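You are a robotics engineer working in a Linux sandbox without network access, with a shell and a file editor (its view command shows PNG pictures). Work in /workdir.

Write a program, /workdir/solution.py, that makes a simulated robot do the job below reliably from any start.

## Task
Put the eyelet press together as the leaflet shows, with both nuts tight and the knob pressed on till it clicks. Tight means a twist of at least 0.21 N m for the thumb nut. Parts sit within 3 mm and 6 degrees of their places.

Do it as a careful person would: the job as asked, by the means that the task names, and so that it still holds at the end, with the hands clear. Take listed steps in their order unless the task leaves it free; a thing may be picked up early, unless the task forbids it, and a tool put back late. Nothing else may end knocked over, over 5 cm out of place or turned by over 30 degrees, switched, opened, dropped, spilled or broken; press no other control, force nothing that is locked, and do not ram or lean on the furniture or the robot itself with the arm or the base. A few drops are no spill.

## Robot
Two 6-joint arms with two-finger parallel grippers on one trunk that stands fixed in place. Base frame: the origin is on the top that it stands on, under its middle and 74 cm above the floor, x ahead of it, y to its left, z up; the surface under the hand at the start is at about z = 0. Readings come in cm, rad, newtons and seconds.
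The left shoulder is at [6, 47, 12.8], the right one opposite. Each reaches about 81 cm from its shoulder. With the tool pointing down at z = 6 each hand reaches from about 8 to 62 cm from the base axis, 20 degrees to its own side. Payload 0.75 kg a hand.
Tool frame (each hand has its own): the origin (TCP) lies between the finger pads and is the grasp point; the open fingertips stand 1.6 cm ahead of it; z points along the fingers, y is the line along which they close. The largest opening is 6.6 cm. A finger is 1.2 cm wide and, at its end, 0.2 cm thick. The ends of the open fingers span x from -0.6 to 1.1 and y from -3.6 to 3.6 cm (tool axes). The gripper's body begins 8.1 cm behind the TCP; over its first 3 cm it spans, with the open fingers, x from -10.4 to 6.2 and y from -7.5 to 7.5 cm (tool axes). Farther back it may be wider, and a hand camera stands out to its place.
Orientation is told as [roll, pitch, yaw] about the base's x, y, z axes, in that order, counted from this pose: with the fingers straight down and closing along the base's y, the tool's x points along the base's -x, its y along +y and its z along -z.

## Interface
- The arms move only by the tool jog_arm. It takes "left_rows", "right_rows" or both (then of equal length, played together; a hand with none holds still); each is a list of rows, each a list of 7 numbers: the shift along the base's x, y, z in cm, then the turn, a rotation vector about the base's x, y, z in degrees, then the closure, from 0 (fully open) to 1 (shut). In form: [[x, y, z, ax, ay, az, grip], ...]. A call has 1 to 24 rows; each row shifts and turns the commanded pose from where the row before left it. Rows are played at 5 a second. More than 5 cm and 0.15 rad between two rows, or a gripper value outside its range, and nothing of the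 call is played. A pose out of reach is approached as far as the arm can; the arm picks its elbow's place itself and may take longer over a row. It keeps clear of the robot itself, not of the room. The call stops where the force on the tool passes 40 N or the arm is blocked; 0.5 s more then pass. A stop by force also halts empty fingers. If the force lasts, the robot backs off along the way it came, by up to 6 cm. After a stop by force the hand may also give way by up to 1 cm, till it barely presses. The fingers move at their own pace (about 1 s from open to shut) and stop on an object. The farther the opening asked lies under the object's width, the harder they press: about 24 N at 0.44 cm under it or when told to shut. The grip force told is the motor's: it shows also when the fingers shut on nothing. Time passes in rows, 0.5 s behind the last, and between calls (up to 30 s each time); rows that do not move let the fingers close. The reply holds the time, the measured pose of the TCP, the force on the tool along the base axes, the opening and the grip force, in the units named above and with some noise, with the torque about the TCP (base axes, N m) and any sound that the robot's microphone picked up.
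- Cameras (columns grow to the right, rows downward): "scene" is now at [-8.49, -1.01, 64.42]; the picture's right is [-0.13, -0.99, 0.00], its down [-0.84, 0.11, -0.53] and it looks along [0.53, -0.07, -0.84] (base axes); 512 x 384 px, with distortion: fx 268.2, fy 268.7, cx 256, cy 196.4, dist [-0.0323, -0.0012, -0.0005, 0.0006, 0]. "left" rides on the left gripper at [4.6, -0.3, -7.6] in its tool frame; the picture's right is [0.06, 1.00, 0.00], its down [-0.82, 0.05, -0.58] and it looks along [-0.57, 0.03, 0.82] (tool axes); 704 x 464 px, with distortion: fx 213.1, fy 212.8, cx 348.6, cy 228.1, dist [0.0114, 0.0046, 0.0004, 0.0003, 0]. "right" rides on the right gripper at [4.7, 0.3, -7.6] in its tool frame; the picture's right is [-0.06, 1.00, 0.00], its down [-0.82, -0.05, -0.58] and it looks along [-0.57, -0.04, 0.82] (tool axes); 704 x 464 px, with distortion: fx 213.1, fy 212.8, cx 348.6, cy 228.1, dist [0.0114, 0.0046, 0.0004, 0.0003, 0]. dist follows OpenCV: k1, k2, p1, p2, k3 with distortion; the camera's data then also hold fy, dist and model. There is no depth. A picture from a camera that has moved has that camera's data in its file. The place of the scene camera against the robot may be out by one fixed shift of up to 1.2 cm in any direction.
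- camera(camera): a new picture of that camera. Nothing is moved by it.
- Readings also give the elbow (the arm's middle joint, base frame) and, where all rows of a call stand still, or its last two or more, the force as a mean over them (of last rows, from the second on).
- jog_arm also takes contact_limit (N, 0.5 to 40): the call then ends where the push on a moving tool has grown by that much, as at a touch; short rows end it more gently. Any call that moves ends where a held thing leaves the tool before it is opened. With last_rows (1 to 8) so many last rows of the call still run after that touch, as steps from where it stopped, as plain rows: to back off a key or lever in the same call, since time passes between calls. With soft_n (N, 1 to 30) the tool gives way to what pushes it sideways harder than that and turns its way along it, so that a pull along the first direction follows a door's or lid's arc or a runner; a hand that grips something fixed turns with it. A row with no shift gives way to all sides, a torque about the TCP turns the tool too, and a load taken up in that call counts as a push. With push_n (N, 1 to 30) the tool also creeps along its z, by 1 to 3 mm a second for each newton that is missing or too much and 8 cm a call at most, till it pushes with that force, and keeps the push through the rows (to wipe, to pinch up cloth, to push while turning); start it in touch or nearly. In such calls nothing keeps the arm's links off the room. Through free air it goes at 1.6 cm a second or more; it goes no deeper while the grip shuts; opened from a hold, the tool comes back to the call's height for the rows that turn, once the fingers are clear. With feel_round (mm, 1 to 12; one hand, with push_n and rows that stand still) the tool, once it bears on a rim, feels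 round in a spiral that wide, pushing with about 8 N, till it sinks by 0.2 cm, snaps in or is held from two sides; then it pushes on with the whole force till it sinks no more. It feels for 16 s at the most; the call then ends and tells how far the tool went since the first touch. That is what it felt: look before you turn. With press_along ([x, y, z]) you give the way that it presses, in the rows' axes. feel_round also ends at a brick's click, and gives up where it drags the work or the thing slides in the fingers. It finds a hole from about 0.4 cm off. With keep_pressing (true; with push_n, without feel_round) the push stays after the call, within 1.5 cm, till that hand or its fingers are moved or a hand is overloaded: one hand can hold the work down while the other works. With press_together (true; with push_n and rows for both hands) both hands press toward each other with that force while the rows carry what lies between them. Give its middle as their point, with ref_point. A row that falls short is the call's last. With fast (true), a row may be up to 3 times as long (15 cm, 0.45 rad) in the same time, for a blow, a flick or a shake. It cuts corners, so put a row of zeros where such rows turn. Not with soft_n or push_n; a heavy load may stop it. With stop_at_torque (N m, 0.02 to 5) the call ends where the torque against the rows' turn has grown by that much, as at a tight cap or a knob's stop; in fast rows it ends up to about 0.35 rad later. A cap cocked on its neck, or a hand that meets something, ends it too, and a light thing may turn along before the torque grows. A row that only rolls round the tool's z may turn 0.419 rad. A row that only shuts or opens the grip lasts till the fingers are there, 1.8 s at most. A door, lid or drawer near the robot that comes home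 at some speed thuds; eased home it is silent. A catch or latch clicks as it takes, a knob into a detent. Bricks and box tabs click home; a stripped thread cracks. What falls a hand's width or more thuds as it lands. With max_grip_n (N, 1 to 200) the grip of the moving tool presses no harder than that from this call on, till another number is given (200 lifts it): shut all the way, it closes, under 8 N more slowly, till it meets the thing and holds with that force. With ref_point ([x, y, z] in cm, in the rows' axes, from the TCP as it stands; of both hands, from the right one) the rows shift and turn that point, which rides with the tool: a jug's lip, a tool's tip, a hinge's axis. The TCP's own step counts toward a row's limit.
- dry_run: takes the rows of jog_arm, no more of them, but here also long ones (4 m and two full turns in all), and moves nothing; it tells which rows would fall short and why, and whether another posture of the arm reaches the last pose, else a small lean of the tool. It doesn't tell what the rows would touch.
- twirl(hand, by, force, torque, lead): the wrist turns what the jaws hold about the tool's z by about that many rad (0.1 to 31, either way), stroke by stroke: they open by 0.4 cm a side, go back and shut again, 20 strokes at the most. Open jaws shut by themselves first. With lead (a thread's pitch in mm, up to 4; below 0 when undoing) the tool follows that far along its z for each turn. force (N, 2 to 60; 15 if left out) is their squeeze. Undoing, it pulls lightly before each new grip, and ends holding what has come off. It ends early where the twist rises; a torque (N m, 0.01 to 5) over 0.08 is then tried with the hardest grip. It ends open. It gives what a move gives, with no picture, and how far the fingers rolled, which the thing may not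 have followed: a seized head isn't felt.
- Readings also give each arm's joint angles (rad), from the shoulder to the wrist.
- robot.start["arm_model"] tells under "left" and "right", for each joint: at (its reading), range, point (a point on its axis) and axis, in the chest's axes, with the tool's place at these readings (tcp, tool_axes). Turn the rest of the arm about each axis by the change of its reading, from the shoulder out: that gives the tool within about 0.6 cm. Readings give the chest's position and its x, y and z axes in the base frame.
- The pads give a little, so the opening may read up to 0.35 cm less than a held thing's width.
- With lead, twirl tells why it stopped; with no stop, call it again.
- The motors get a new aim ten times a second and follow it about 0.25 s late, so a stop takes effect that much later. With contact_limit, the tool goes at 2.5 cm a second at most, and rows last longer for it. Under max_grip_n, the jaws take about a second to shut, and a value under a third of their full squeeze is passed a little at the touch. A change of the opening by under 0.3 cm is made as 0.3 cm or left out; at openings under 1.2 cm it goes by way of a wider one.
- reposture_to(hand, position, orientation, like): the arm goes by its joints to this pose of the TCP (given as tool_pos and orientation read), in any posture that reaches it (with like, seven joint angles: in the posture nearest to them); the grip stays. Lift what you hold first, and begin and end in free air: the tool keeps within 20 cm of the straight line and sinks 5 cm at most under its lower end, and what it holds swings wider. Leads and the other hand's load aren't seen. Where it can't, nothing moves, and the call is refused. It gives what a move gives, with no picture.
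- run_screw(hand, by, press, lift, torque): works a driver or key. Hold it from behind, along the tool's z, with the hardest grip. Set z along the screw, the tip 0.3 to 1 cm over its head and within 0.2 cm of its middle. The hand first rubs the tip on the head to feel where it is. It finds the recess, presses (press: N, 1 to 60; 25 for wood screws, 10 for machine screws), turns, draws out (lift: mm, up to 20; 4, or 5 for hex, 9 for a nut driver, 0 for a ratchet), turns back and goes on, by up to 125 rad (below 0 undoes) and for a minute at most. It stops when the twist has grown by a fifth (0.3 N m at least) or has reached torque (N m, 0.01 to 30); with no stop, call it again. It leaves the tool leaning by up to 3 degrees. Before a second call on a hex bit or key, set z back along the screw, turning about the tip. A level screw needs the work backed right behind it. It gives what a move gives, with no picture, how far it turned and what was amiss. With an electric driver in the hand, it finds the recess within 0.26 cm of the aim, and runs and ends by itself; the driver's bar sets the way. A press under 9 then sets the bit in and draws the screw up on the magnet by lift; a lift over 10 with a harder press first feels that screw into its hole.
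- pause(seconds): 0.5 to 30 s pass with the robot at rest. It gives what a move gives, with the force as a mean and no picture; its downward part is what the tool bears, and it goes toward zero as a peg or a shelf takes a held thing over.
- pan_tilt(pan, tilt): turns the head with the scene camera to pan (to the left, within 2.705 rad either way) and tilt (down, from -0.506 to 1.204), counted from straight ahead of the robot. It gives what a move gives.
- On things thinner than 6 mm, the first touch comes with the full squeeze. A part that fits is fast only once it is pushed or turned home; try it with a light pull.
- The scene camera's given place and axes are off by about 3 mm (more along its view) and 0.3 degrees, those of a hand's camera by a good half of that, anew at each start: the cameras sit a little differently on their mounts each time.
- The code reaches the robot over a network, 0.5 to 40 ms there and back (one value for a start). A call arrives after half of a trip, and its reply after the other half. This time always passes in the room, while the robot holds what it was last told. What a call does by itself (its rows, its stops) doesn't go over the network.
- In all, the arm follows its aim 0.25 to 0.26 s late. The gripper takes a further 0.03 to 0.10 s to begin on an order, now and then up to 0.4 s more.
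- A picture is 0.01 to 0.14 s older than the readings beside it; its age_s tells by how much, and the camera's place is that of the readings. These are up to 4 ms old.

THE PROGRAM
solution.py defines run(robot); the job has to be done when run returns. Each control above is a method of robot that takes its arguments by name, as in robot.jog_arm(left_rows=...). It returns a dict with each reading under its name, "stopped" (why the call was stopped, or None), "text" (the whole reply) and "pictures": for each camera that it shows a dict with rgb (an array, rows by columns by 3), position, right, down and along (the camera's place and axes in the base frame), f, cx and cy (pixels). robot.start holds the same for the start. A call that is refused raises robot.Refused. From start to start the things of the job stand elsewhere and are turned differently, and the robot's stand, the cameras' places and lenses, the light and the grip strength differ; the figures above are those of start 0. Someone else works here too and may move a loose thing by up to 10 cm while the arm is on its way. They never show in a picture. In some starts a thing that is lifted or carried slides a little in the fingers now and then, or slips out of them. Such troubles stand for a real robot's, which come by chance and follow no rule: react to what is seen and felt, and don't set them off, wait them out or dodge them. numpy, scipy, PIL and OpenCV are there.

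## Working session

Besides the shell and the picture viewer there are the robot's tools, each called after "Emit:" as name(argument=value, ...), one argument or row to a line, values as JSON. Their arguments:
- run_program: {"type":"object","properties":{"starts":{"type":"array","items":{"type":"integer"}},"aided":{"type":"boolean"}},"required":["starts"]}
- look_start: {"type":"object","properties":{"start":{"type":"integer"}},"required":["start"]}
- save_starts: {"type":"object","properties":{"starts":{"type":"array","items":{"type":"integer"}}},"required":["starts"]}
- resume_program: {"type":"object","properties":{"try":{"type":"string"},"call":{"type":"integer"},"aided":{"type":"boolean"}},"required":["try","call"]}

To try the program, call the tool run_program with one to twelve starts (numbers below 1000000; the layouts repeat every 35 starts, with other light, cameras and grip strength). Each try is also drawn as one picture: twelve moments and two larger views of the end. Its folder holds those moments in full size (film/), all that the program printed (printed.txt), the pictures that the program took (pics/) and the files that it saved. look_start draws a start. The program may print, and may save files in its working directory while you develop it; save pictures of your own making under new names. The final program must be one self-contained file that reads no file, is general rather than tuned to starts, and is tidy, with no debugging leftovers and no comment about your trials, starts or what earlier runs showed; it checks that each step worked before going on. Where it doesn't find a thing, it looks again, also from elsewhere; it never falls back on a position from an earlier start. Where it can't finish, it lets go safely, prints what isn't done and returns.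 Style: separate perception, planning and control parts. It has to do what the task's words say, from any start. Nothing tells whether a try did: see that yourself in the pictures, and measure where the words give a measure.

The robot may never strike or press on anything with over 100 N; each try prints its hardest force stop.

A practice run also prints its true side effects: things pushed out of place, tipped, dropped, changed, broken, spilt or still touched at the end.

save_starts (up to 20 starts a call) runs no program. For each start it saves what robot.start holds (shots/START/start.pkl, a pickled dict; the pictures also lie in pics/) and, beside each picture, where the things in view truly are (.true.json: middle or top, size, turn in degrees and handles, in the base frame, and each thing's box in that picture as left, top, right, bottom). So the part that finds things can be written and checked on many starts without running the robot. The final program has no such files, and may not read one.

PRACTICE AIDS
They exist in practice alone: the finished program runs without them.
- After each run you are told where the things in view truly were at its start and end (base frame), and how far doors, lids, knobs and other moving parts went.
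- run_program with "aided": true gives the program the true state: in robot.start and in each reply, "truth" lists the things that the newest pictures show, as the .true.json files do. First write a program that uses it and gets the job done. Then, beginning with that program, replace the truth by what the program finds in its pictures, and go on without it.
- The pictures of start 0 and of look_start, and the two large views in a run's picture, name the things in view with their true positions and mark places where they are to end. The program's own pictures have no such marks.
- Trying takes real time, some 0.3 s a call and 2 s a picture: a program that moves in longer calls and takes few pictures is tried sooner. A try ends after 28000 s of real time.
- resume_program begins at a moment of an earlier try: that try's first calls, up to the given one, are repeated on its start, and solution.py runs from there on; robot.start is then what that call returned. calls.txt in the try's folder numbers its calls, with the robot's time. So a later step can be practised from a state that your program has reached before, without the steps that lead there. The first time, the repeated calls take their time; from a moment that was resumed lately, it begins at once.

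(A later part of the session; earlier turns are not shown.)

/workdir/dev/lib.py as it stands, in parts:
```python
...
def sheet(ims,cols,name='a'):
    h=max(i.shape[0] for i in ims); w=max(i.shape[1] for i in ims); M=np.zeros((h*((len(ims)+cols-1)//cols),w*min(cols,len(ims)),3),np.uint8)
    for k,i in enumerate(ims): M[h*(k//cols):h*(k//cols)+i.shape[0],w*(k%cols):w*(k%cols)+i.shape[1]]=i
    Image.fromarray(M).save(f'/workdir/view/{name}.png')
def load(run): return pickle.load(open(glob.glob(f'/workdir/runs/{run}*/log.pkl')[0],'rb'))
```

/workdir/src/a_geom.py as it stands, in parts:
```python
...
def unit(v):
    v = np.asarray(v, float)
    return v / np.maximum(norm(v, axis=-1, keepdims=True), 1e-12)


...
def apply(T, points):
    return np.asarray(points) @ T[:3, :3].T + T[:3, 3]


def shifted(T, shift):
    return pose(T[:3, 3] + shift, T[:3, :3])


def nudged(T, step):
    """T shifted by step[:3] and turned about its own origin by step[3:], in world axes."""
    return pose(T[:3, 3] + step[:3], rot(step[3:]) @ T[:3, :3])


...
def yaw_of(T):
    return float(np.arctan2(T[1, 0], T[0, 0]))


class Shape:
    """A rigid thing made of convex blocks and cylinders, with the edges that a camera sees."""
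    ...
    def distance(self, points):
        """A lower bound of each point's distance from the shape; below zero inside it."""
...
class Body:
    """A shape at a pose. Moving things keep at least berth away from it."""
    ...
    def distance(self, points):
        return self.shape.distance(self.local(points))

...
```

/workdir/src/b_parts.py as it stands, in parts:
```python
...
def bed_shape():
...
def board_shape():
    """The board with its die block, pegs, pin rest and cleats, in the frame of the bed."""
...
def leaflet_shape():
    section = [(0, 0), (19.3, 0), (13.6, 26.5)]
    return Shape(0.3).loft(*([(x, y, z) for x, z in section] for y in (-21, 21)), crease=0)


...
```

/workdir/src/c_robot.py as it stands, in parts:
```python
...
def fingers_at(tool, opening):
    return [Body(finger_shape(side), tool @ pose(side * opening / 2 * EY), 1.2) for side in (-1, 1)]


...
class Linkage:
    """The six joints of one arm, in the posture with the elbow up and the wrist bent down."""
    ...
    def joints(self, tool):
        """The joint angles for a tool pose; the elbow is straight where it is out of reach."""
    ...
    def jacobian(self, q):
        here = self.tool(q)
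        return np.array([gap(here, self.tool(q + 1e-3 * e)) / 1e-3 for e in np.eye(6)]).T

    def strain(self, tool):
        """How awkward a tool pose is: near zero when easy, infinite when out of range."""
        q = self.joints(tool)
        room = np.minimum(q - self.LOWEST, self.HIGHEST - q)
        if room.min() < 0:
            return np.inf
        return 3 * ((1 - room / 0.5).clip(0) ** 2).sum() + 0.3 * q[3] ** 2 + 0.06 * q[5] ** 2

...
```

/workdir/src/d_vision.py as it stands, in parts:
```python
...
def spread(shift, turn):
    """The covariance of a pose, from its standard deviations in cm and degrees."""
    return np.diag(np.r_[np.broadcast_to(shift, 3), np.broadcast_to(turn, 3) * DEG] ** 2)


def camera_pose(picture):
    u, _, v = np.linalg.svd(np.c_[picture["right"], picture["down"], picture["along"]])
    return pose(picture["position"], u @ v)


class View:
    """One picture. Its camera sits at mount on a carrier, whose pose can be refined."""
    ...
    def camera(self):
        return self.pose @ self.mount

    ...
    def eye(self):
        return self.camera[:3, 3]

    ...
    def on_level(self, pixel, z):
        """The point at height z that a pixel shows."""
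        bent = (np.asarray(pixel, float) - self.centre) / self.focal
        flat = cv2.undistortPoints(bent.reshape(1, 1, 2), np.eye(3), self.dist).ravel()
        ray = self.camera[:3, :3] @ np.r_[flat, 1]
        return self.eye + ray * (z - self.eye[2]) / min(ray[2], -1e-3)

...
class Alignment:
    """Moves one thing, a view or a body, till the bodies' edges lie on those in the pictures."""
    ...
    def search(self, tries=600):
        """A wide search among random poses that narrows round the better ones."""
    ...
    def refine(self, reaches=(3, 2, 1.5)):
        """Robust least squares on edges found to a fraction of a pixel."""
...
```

```bash
cd /workdir && cat >> src/d_vision.py <<'E'


class Deviation:
    """How a hand's true pose differs from its readings, learnt from the hand's pictures.

    The state holds an offset for each joint, a shift of the whole arm against the bed, and a
    remainder that holds near the present pose only.
    """

    REMAINDER = spread(0.1, 0.2)

    def __init__(self, linkage):
        self.linkage = linkage
        self.state = np.zeros(15)
        self.covariance = np.diag(np.r_[DEG * np.array([0.8, 0.8, 0.8, 2, 2, 3]), 0.7, 0.7, 0.2,
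                                        np.zeros(6)] ** 2)
        self.covariance[9:, 9:] = self.REMAINDER

    @property
    def _nudge(self):
        return self.state[9:] + np.r_[self.state[6:9], 0, 0, 0]

    def true_pose(self, q):
        return nudged(self.linkage.tool(q + self.state[:6]), self._nudge)

    def joints_for(self, true_pose):
        return self.linkage.joints(nudged(true_pose, -self._nudge)) - self.state[:6]

    def travel(self, turned):
        """Let the remainder fade as the joints turn."""
        kept = np.r_[np.ones(9), np.full(6, math.exp(-turned / 0.5))]
        self.state *= kept
        self.covariance *= np.outer(kept, kept)
        self.covariance[9:, 9:] += (1 - kept[-1] ** 2) * self.REMAINDER

    def allow_slide(self, distance):
        """Allow for the board having slid on the table."""
        self.covariance[[0, 6, 7], [0, 6, 7]] += (distance * np.array([0.01, 1, 1])) ** 2

    def _effect(self, q):
        return np.hstack([self.linkage.jacobian(q + self.state[:6]), np.eye(6)[:, :3], np.eye(6)])

    def doubt(self, q):
        """The covariance of the true pose."""
        effect = self._effect(q)
        return effect @ self.covariance @ effect.T

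    def learn(self, q, seen_pose, information):
        doubt = self.doubt(q)
        gain = self.covariance @ self._effect(q).T @ np.linalg.inv(doubt)
        for _ in range(3):
            self.state += gain @ gap(self.true_pose(q), seen_pose)
        left = np.linalg.inv(np.linalg.inv(doubt) + information)
        self.covariance -= gain @ (doubt - left) @ gain.T
        self.covariance[9:, 9:] += spread(0.03, 0.06)
E
cat > src/f_plan.py <<'E'


# ======================================================================================
# Planning: clear routes, grasps, and where the free hand watches from.
# ======================================================================================

class Mishap(Exception):
    """A step went otherwise than planned."""


class Obstacles:
    """Things to keep clear of. Room is the gap beyond a thing's berth, told up to AMPLE."""

    AMPLE = 3.0

    def __init__(self, bodies):
        self.bodies = bodies
        self.skeletons = [body.skeleton for body in bodies]
        self.reach = np.array([[body.berth + self.AMPLE] for body in bodies])
        self.low = np.array([points.min(0) for points in self.skeletons]) - self.reach
        self.high = np.array([points.max(0) for points in self.skeletons]) + self.reach

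    def room(self, movers):
        """The room that the movers have at each obstacle."""
        room = np.full(len(self.bodies), self.AMPLE)
        for mover in movers:
            points = mover.skeleton
            low, high = points.min(0), points.max(0)
            for i in np.flatnonzero(((high > self.low) & (low < self.high)).all(1)):
                body, theirs = self.bodies[i], self.skeletons[i]
                ours = points[((points > self.low[i]) & (points < self.high[i])).all(1)]
                theirs = theirs[((theirs > low - self.reach[i]) & (theirs < high + self.reach[i])).all(1)]
                for solid, near in ((body, ours), (mover, theirs)):
                    if len(near):
                        room[i] = min(room[i], solid.distance(near).min() - body.berth)
        return room

    def room_for_arm(self, linkage, tool, opening, load=None):
        """The same for an arm, with its own upper arm last. The load's pose is in tool axes."""
        *movers, upper_arm, _ = linkage.bodies(tool, opening)
        own = upper_arm.distance(np.vstack([body.corners for body in movers[:3]])).min() - 2.0
        if load:
            movers.append(Body(load.shape, tool @ load.pose))
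        return np.r_[self.room(movers), min(own, self.AMPLE)]


def between(A, B, share):
    return nudged(A, share * gap(A, B))


def drawn_in(linkage, tool, reach):
    """The tool pose drawn level toward the shoulder till the wrist is within reach of it."""
    wrist = tool[:3, 3] - linkage.HAND * tool[:3, 2] - linkage.shoulder
    excess = norm(wrist[:2]) - math.sqrt(max(reach ** 2 - wrist[2] ** 2, 20.0 ** 2))
    return shifted(tool, -max(excess, 0) * unit(wrist * [1, 1, 0]))


class Router:
    """Finds a clear way for one arm, as one tool pose for each row; slower where it is tight."""

    MARGIN = 1.2

    def __init__(self, linkage, obstacles, opening, load):
        self.linkage, self.obstacles, self.opening, self.load = linkage, obstacles, opening, load

    def room(self, tool):
        return self.obstacles.room_for_arm(self.linkage, tool, self.opening, self.load).min()

    def _ways_out(self, tool):
        ways = []
        for first in ([tool], [tool, shifted(tool, -5 * tool[:3, 2])]):
            ways.append(first)
            for height in (10, 16, 22, 28, 34):
                rise = height - first[-1][2, 3]
                if rise > 1:
                    high = drawn_in(self.linkage, shifted(first[-1], rise * EZ), 58.5)
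                    ways.append(first + [high])
        return ways + [way + [drawn_in(self.linkage, way[-1], 44)] for way in ways
                       if way[-1][2, 3] > 15]

    def _length(self, A, B):
        step = gap(A, B)
        return norm(step[:3]) + 10 * norm(step[3:])

    def _leg(self, A, B, needed):
        """The poses from A to B, or None if they come too near to something."""
        qa, qb = self.linkage.joints(A), self.linkage.joints(B)
        straight = norm(gap(A, B)[3:]) < 0.1 and abs(qa[0] - qb[0]) < 0.3
        shares = np.linspace(0, 1, 9)

        def at(share):
            return between(A, B, share) if straight else self.linkage.tool(qa + share * (qb - qa))

        steps = [gap(*pair) for pair in itertools.pairwise(map(at, shares))]
        lengths = np.cumsum([0] + [max(norm(s[:3]), 32 * norm(s[3:])) + 1e-6 for s in steps])
        poses, done, room = [], 0.0, self.room(A)
        while done < lengths[-1]:
            done += np.clip(1.0 + 1.3 * room, 1.0, 3.6 if self.load else 4.4)
            tool = at(np.interp(done, lengths, shares))
            room = self.room(tool)
            if room < needed(tool):
                return None
            poses.append(tool)
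        return poses

    def route(self, start, goal):
        ends = [(start, min(self.room(start), 0.1)), (goal, self.room(goal))]

        def needed(tool):
            return min(self.MARGIN, *(room - 0.15 + 0.1 * max(self._length(end, tool) - 4, 0)
                                      for end, room in ends))

        outs, ins = ([way for way in self._ways_out(end)
                      if all(self.linkage.strain(T) < np.inf for T in way[1:])]
                     for end in (start, goal))
        options = [list(itertools.pairwise(a + b[::-1])) for a in outs for b in ins]
        legs = {}
        for option in sorted(options, key=lambda pairs: sum(self._length(*p) + 1 for p in pairs)):
            keys = [A.tobytes() + B.tobytes() for A, B in option]
            if any(legs.get(key, []) is None for key in keys):
                continue
            for key, (A, B) in zip(keys, option):
                legs[key] = legs.get(key) or self._leg(A, B, needed)
                if legs[key] is None:
                    break
            else:
                return [tool for key in keys for tool in legs[key]]
        return None
E
cat > src/g_control.py <<'E'


# ======================================================================================
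# Control: one arm with its gripper and camera.
# ======================================================================================

class Arm:
    """Moves a hand to true poses, making up for the soft joints' sag and friction."""

    PLAY = np.array([5.5, 9.0, 7.5, 3.0, 2.0, 4.0]) / 1000

    def __init__(self, robot, name):
        self.robot, self.name = robot, name
        self.side = 1 if name == "left" else -1
        self.linkage = Linkage(self.side)
        self.deviation = Deviation(self.linkage)
        self.held, self.load = None, None
        self.q = None
        self._read(robot.start)
        self.closure = float(np.clip(1 - self.opening / FULL_OPENING, 0, 1))
        self._forget_command()
        self.read_mount = self.mount = None

    @property
    def pose(self):
        return self.deviation.true_pose(self.q)

    @property
    def bodies(self):
        return self.linkage.bodies(self.pose, self.opening)

    def _read(self, reply):
        roll, pitch, yaw = reply[f"{self.name}_orientation"]
        turn = rot(EZ * yaw) @ rot(EY * pitch) @ rot(EX * roll) @ POINTING_DOWN
        self._set_reading(pose(reply[f"{self.name}_tool_pos"], turn))
        self.opening = reply[f"{self.name}_opening"]

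    def _set_reading(self, reading):
        q = self.linkage.joints(reading)
        self.deviation.travel(0 if self.q is None else norm(q - self.q))
        self.q = q
        if self.held:
            self.held.pose = self.pose @ self.load.pose

    def _forget_command(self):
        self.command = self.linkage.tool(self.q)
        self.lags = np.array([-self.PLAY, self.PLAY])

    def _jog(self, commands, **options):
        """Play one row, or more if it is too long, to each commanded pose."""
        rows = []
        for command in commands:
            step = gap(self.command, command)
            count = int(max(norm(step[:3]) / 4.95, norm(step[3:]) / 0.149)) + 1
            rows += [np.r_[step[:3] / count, step[3:] / count / DEG, self.closure].tolist()] * count
            self.command = command
        for first in range(0, len(rows), 24):
            reply = self.robot.jog_arm(**{f"{self.name}_rows": rows[first:first + 24]}, **options)
            self._read(reply)
            if reply["stopped"]:
                self._forget_command()
                break
        return reply

    def follow(self, path):
        """Go through true poses, one for each row."""
        q, lag, commands = self.q, self.linkage.joints(self.command) - self.q, []
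        way = np.zeros(6)
        for tool in path:
            goal = self.deviation.joints_for(tool)
            way = np.where(np.abs(goal - q) > 0.001, np.sign(goal - q), way)
            q = np.where(np.abs(goal - q) > 0.001, goal, q)
            lag = np.select([way < 0, way > 0], self.lags, lag)
            commands.append(self.linkage.tool(goal + lag))
        reply = self._jog(commands)
        if reply["stopped"]:
            raise Mishap(reply["stopped"])
        self.lags += (way != 0) * (self.linkage.joints(self.command) - self.q - lag)

    def set_opening(self, opening):
        self.closure = float(np.clip(1 - opening / FULL_OPENING, 0, 1))
        self._jog([self.command])

    def take_picture(self):
        return self.robot.camera(camera=self.name)["pictures"][self.name]

    def calibrate_camera(self):
        """Find the camera's true place on the hand from the fingers in its picture."""
        picture = self.take_picture()
        self.read_mount = inv(self.linkage.tool(self.q)) @ camera_pose(picture)
        view = View(picture, self.read_mount, pose(), [])
        Alignment(view, [view], fingers_at(pose(), self.opening), [], spread(0.17, 0.17)).search().refine()
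        self.mount = view.pose

    def view(self, other):
        picture = self.take_picture()
        self._set_reading(camera_pose(picture) @ inv(self.read_mount))
        return View(picture, self.pose, self.mount, self.bodies[:2] + other.bodies + [MAST])
E
cat > dev/wrap.py <<'E'


# ---------------------------------------------------------------- development only
import pickle as _pickle, time as _time, traceback as _tb
class _Proxy:
    def __init__(s, robot):
        s._r = robot; s.Refused = robot.Refused; s.start = robot.start; s.log = [dict(call='start', kw={}, r=s._pack(robot.start), t=_time.time())]; s.n = 0
    def _pack(s, r):
        r = dict(r)
        if r.get('pictures'):
            r['pictures'] = {k: {**p, 'rgb': cv2.imencode('.png', p['rgb'])[1]} for k, p in r['pictures'].items()}
        return r
    def __getattr__(s, name):
        f = getattr(s._r, name)
        def g(**kw):
            t = _time.time(); s.n += 1
            r = f(**kw); s.log.append(dict(call=name, n=s.n, kw=kw, r=s._pack(r), t=t, dt=_time.time() - t)); return r
        return g
_P = None
def note(tag, **k):
    if _P: _P.log.append(dict(call='note', tag=tag, n=_P.n, **k))
_run = run
def run(robot):
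    global _P
    _P = _Proxy(robot); t0 = _time.time()
    np.set_printoptions(precision=2, suppress=True, linewidth=200)
    try: _run(_P)
    except Exception: print(_tb.format_exc()[-1500:])
    finally:
        print('real %.0f s, in calls %.0f s, %d calls' % (_time.time() - t0, sum(e.get('dt', 0) for e in _P.log), _P.n))
        _pickle.dump(_P.log, open('log.pkl', 'wb'))
E
cat > dev/x7.py <<'E'
def down(p,yaw,tilt=0): return pose(p,rot(EZ*yaw*DEG)@rot(-EY*tilt*DEG)@POINTING_DOWN)
def run(robot):
    arms=[Arm(robot,'left'),Arm(robot,'right')]
    for a in arms: a.calibrate_camera()
    things=[TABLE,MAST,Body(Shape(2).box((10,40),(-16,10),(0,15.7)),pose())]
    def go(a,T):
        o=arms[a is arms[0]]; p=Router(a.linkage,Obstacles(things+o.bodies+a.bodies[-1:]),a.opening,None).route(a.pose,T)
        if p is None: print('no route',a.name,T[:3,3]); return False
        a.follow(p); note('arrive',arm=a.name,goal=T,pose=a.pose,q=a.q,lags=a.lags.copy()); return True
    for a in arms: go(a,down([20,a.side*50,24],-a.side*45))
    robot.pan_tilt(pan=0,tilt=1.05)
    pic=robot.camera(camera='scene')['pictures']['scene']; v=View(pic,camera_pose(pic),pose(),arms[0].bodies+arms[1].bodies)
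    r,g,b=np.moveaxis(v.image+5,2,0); n,_,stats,cent=cv2.connectedComponentsWithStats(((b>1.35*r)&(b>1.15*g)).astype(np.uint8)); best=(0,None)
    for s,c in list(zip(stats,cent))[1:]:
        if s[4]>300:
            bed=Body(bed_shape(),pose(v.on_level(c,3.1)-2.2*EZ)); best=max(best,(Alignment(bed,[v],[bed],[],spread((1.5,1.5,.6),(.3,.3,5))).search().refine().agreement,bed),key=lambda t:t[0])
    bed=best[1]; print(best[0],bed.pose[:3,3],yaw_of(bed.pose)); bed.pose=pose([*bed.pose[:2,3],.9],rot(EZ*yaw_of(bed.pose))); board=Body(board_shape(),bed.pose)
    things[2:]=[bed,board,Body(leaflet_shape(),bed.pose@pose([23,0,-.9]),1.5)]; note('bed',pose=bed.pose)
    for a,spots in zip(arms,([(-10,36),(12,36),(12,20),(-10,20),(-8,6)],[(-12,-36),(12,-36),(12,-20),(10,-4),(-10,-4),(-10,-20)])):
        for x,y in spots:
            T=down(apply(bed.pose,[x,y,20.5]),-a.side*80,10 if abs(y)>10 else 20)
            if a.linkage.strain(T)==np.inf: print('unreachable',x,y); continue
            if go(a,T):
                v=a.view(arms[a is arms[0]]); f=Alignment(v,[v],[bed,board],[],a.deviation.doubt(a.q),5).search().refine(); d=gap(a.pose,v.pose)
                a.deviation.learn(a.q,v.pose,f.information); note('view',arm=a.name,pose=v.pose,mount=v.mount,d=d,agreement=f.agreement,arms=[(b.pose,b.opening) for b in arms])
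        go(a,down([20,a.side*50,24],-a.side*45))
E
cat src/[a-y]_*.py dev/x7.py dev/wrap.py > solution.py && python3 -c "
exec(open('/workdir/solution.py').read())
L=Linkage(1); import time; t=time.time()
things=[TABLE,MAST,Body(Shape(2).box((10,40),(-16,10),(0,15.7)),pose())]
p=Router(L,Obstacles(things),6.6,None).route(down([29,1,23],0),down([20,50,24],-45)); print(len(p),time.time()-t)
for b in ((29,2),(19,2),(29,-8)):
  for s,sp in ((1,[(-10,36),(12,36),(12,20),(-10,20),(-8,6)]),(-1,[(-12,-36),(12,-36),(12,-20),(10,-4),(-10,-4),(-10,-20)])):
    print([round(float(Linkage(s).strain(down([b[0]+x,b[1]+y,21.4],-s*80,10 if abs(y)>10 else 20))),1) for x,y in sp])
"
```

```text
14 0.0362093448638916
[0.1, 0.1, 0.0, 0.0, 0.0]
[0.0, 0.1, 0.0, 0.1, 0.0, 0.0]
[0.0, 0.1, 0.0, 0.0, 0.0]
[0.0, 0.1, 0.0, 0.0, 0.0, 0.0]
[0.0, 0.1, 0.0, 0.0, 0.0]
[0.2, 0.1, 0.1, 0.0, 0.0, 0.0]
```

Emit:
run_program(
  starts=[9],
  aided=true,
)

```text
start 9: the program ran to its end; ended at 31 s after 30 calls; force stops 0; side effects: none; picture: runs/015_start9/film.png
truly, at the start (base frame, cm): bottom die middle [32.0, 18.0, 5.2], turned -90.0 degrees; edge guide middle [10.8, 18.4, 0.9], turned -153.0 degrees; return spring middle [26.6, 30.1, 3.2], turned 61.0 degrees; return spring middle [8.4, 31.6, 2.3], turned -11.0 degrees; ram bar middle [42.5, 27.0, 1.7], turned -90.0 degrees; top die middle [49.5, 26.3, 3.2], turned -16.0 degrees; press head middle [36.0, -34.6, 4.0], turned -74.0 degrees; plunger middle [37.3, 34.1, 3.4], turned 174.0 degrees; cam lever middle [37.4, -15.0, 5.5], turned 130.0 degrees; pivot pin middle [33.6, -24.0, 3.1], turned -92.0 degrees; thumb nut middle [16.6, -19.4, 1.1], turned -79.0 degrees; thumb nut middle [12.1, -13.1, 0.8], turned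 51.0 degrees; lever knob middle [17.0, -36.9, 1.8], turned 180.0 degrees; press bed middle [29.0, 2.0, 8.3], turned -90.0 degrees; press kit board middle [34.0, 2.0, 2.5], turned -90.0 degrees; press leaflet middle [63.1, 0.7, 13.3], turned -89.0 degrees
truly, at the end (base frame, cm): bottom die middle [32.0, 18.0, 5.2], turned -90.0 degrees; edge guide middle [10.8, 18.4, 0.9], turned -153.0 degrees; return spring middle [26.6, 30.1, 3.2], turned 61.0 degrees; return spring middle [8.4, 31.6, 2.3], turned -11.0 degrees; ram bar middle [42.5, 27.0, 1.7], turned -90.0 degrees; top die middle [49.5, 26.3, 3.2], turned -16.0 degrees; press head middle [36.0, -34.6, 4.0], turned -74.0 degrees; plunger middle [37.3, 34.1, 3.4], turned 174.0 degrees; cam lever middle [37.4, -15.0, 5.5], turned 130.0 degrees; pivot pin middle [33.6, -24.0, 3.1], turned -92.0 degrees; thumb nut middle [16.6, -19.4, 1.1], turned -79.0 degrees; thumb nut middle [12.1, -13.1, 0.8], turned 51.0 degrees; lever knob middle [17.0, -36.9, 1.8], turned 180.0 degrees; lining middle [12.9, -70.6, 1.5], its own corners [[9.1, -73.6, 0.1], [4.1, -66.9, 0.1], [9.1, -66.7, 2.8], [21.1, -78.1, 0.1]], 31% lying open
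0.8793821064332203 [29.41  1.05  0.76] 0.0017765185892864872
real 43 s, in calls 41 s, 30 calls
```

```bash
cd /workdir && cat >> dev/lib.py <<'E'
def unpic(e):
    p=dict(next(iter(e['r']['pictures'].values()))); p['rgb']=cv2.imdecode(p['rgb'],-1); return p
E
cat > dev/t13.py <<'E'
exec(open('/workdir/dev/lib.py').read())
log=load('015')
for e in log:
    if e.get('tag')=='arrive': print(e['arm'],gap(e['goal'],e['pose'])[:3],e['lags'].mean(0)*1000,end=' ')
    if e.get('tag')=='view': print('view',e['d'][:3],e['d'][3:]/DEG,round(e['agreement'],2))
print([(len(next(iter(e['kw'].values()))),round(e['dt'],1)) for e in log if e['call']=='jog_arm'],[round(e['dt'],1) for e in log if e['call']=='camera'])
sheet([cv2.resize(unpic(e)['rgb'],None,fx=.6,fy=.6,interpolation=cv2.INTER_AREA)[::-1,::-1] for e in log if e['call']=='camera'][2:],4)
E
python3 dev/t13.py
```

```text
left [-0.24 -0.14  1.13] [-29.34 -13.4   44.39   0.   -54.32 -18.  ] right [-0.03  0.37  0.54] [  0.22  -6.95  21.48   0.   -25.47  -8.33] left [-0.52 -0.24 -0.14] [-31.54   0.93  30.38  24.74 -53.57 -29.8 ] view [ 0.59 -0.62 -0.04] [ 2.05 -1.85 -0.52] 0.89
left [-0.01 -0.54 -0.68] [-13.58 -18.77  32.1   19.52 -56.49  -7.39] view [ 0.   -0.18  0.07] [ 0.2   0.04 -0.05] 0.88
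left [ 0.08 -0.24 -0.23] [-10.35 -22.74  29.46  21.27 -44.79 -11.34] view [-0.01 -0.09 -0.01] [-0.07  0.07 -0.04] 0.85
left [0.11 0.27 0.28] [-23.91  -2.41  19.51  29.57 -32.91 -30.25] view [-0.01 -0.03 -0.04] [-0.15  0.09 -0.01] 0.87
left [-0.63 -0.05 -0.45] [-10.35  -5.36   9.72  31.89 -31.58 -24.76] view [0.01 0.07 0.04] [-0.07  0.13 -0.01] 0.89
left [0.17 0.54 0.69] [-29.98 -19.4   40.31  21.72 -45.65 -23.58] right [-0.11 -0.17 -0.11] [ 29.15   3.54  11.21 -20.43 -24.93  23.  ] view [-0.15 -0.77  0.42] [ 3.42 -0.14  3.81] 0.83
right [-0.21  0.74 -0.58] [  9.86 -10.31   9.34 -21.   -24.72   9.15] view [-0.02 -0.22 -0.22] [-0.06  0.12  0.03] 0.86
right [ 0.1   0.24 -0.14] [  5.19 -18.62  16.67 -16.57 -24.86   6.59] view [0.07 0.06 0.09] [ 0.14 -0.04 -0.05] 0.92
right [-0.07  0.1  -0.16] [  4.37 -14.44   3.19 -20.65  -9.51   8.73] view [0.12 0.15 0.08] [0.18 0.04 0.02] 0.86
right [ 0.1  -0.28  0.1 ] [  4.47  -7.08  -3.02 -10.33  -5.91   6.94] view [-0.01  0.19  0.16] [ 0.38 -0.08  0.04] 0.91
right [-0.02  0.04  0.39] [  8.67  -1.14   5.29 -20.48  -7.44  11.37] view [0.04 0.11 0.04] [ 0.24 -0.01  0.02] 0.91
right [-0.08 -0.27  0.27] [ 19.2   -3.04  17.26 -19.38 -18.45  15.96] [(14, 2.4), (8, 1.6), (6, 3.3), (6, 1.3), (4, 1.0), (6, 1.2), (4, 0.9), (13, 2.2), (6, 1.8), (6, 1.3), (4, 1.0), (4, 1.0), (5, 1.2), (4, 1.0), (8, 1.5)] [1.3, 0.9, 0.9, 1.6, 1.2, 1.3, 1.1, 1.1, 1.4, 1.2, 1.3, 1.3, 1.1, 1.2]
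```

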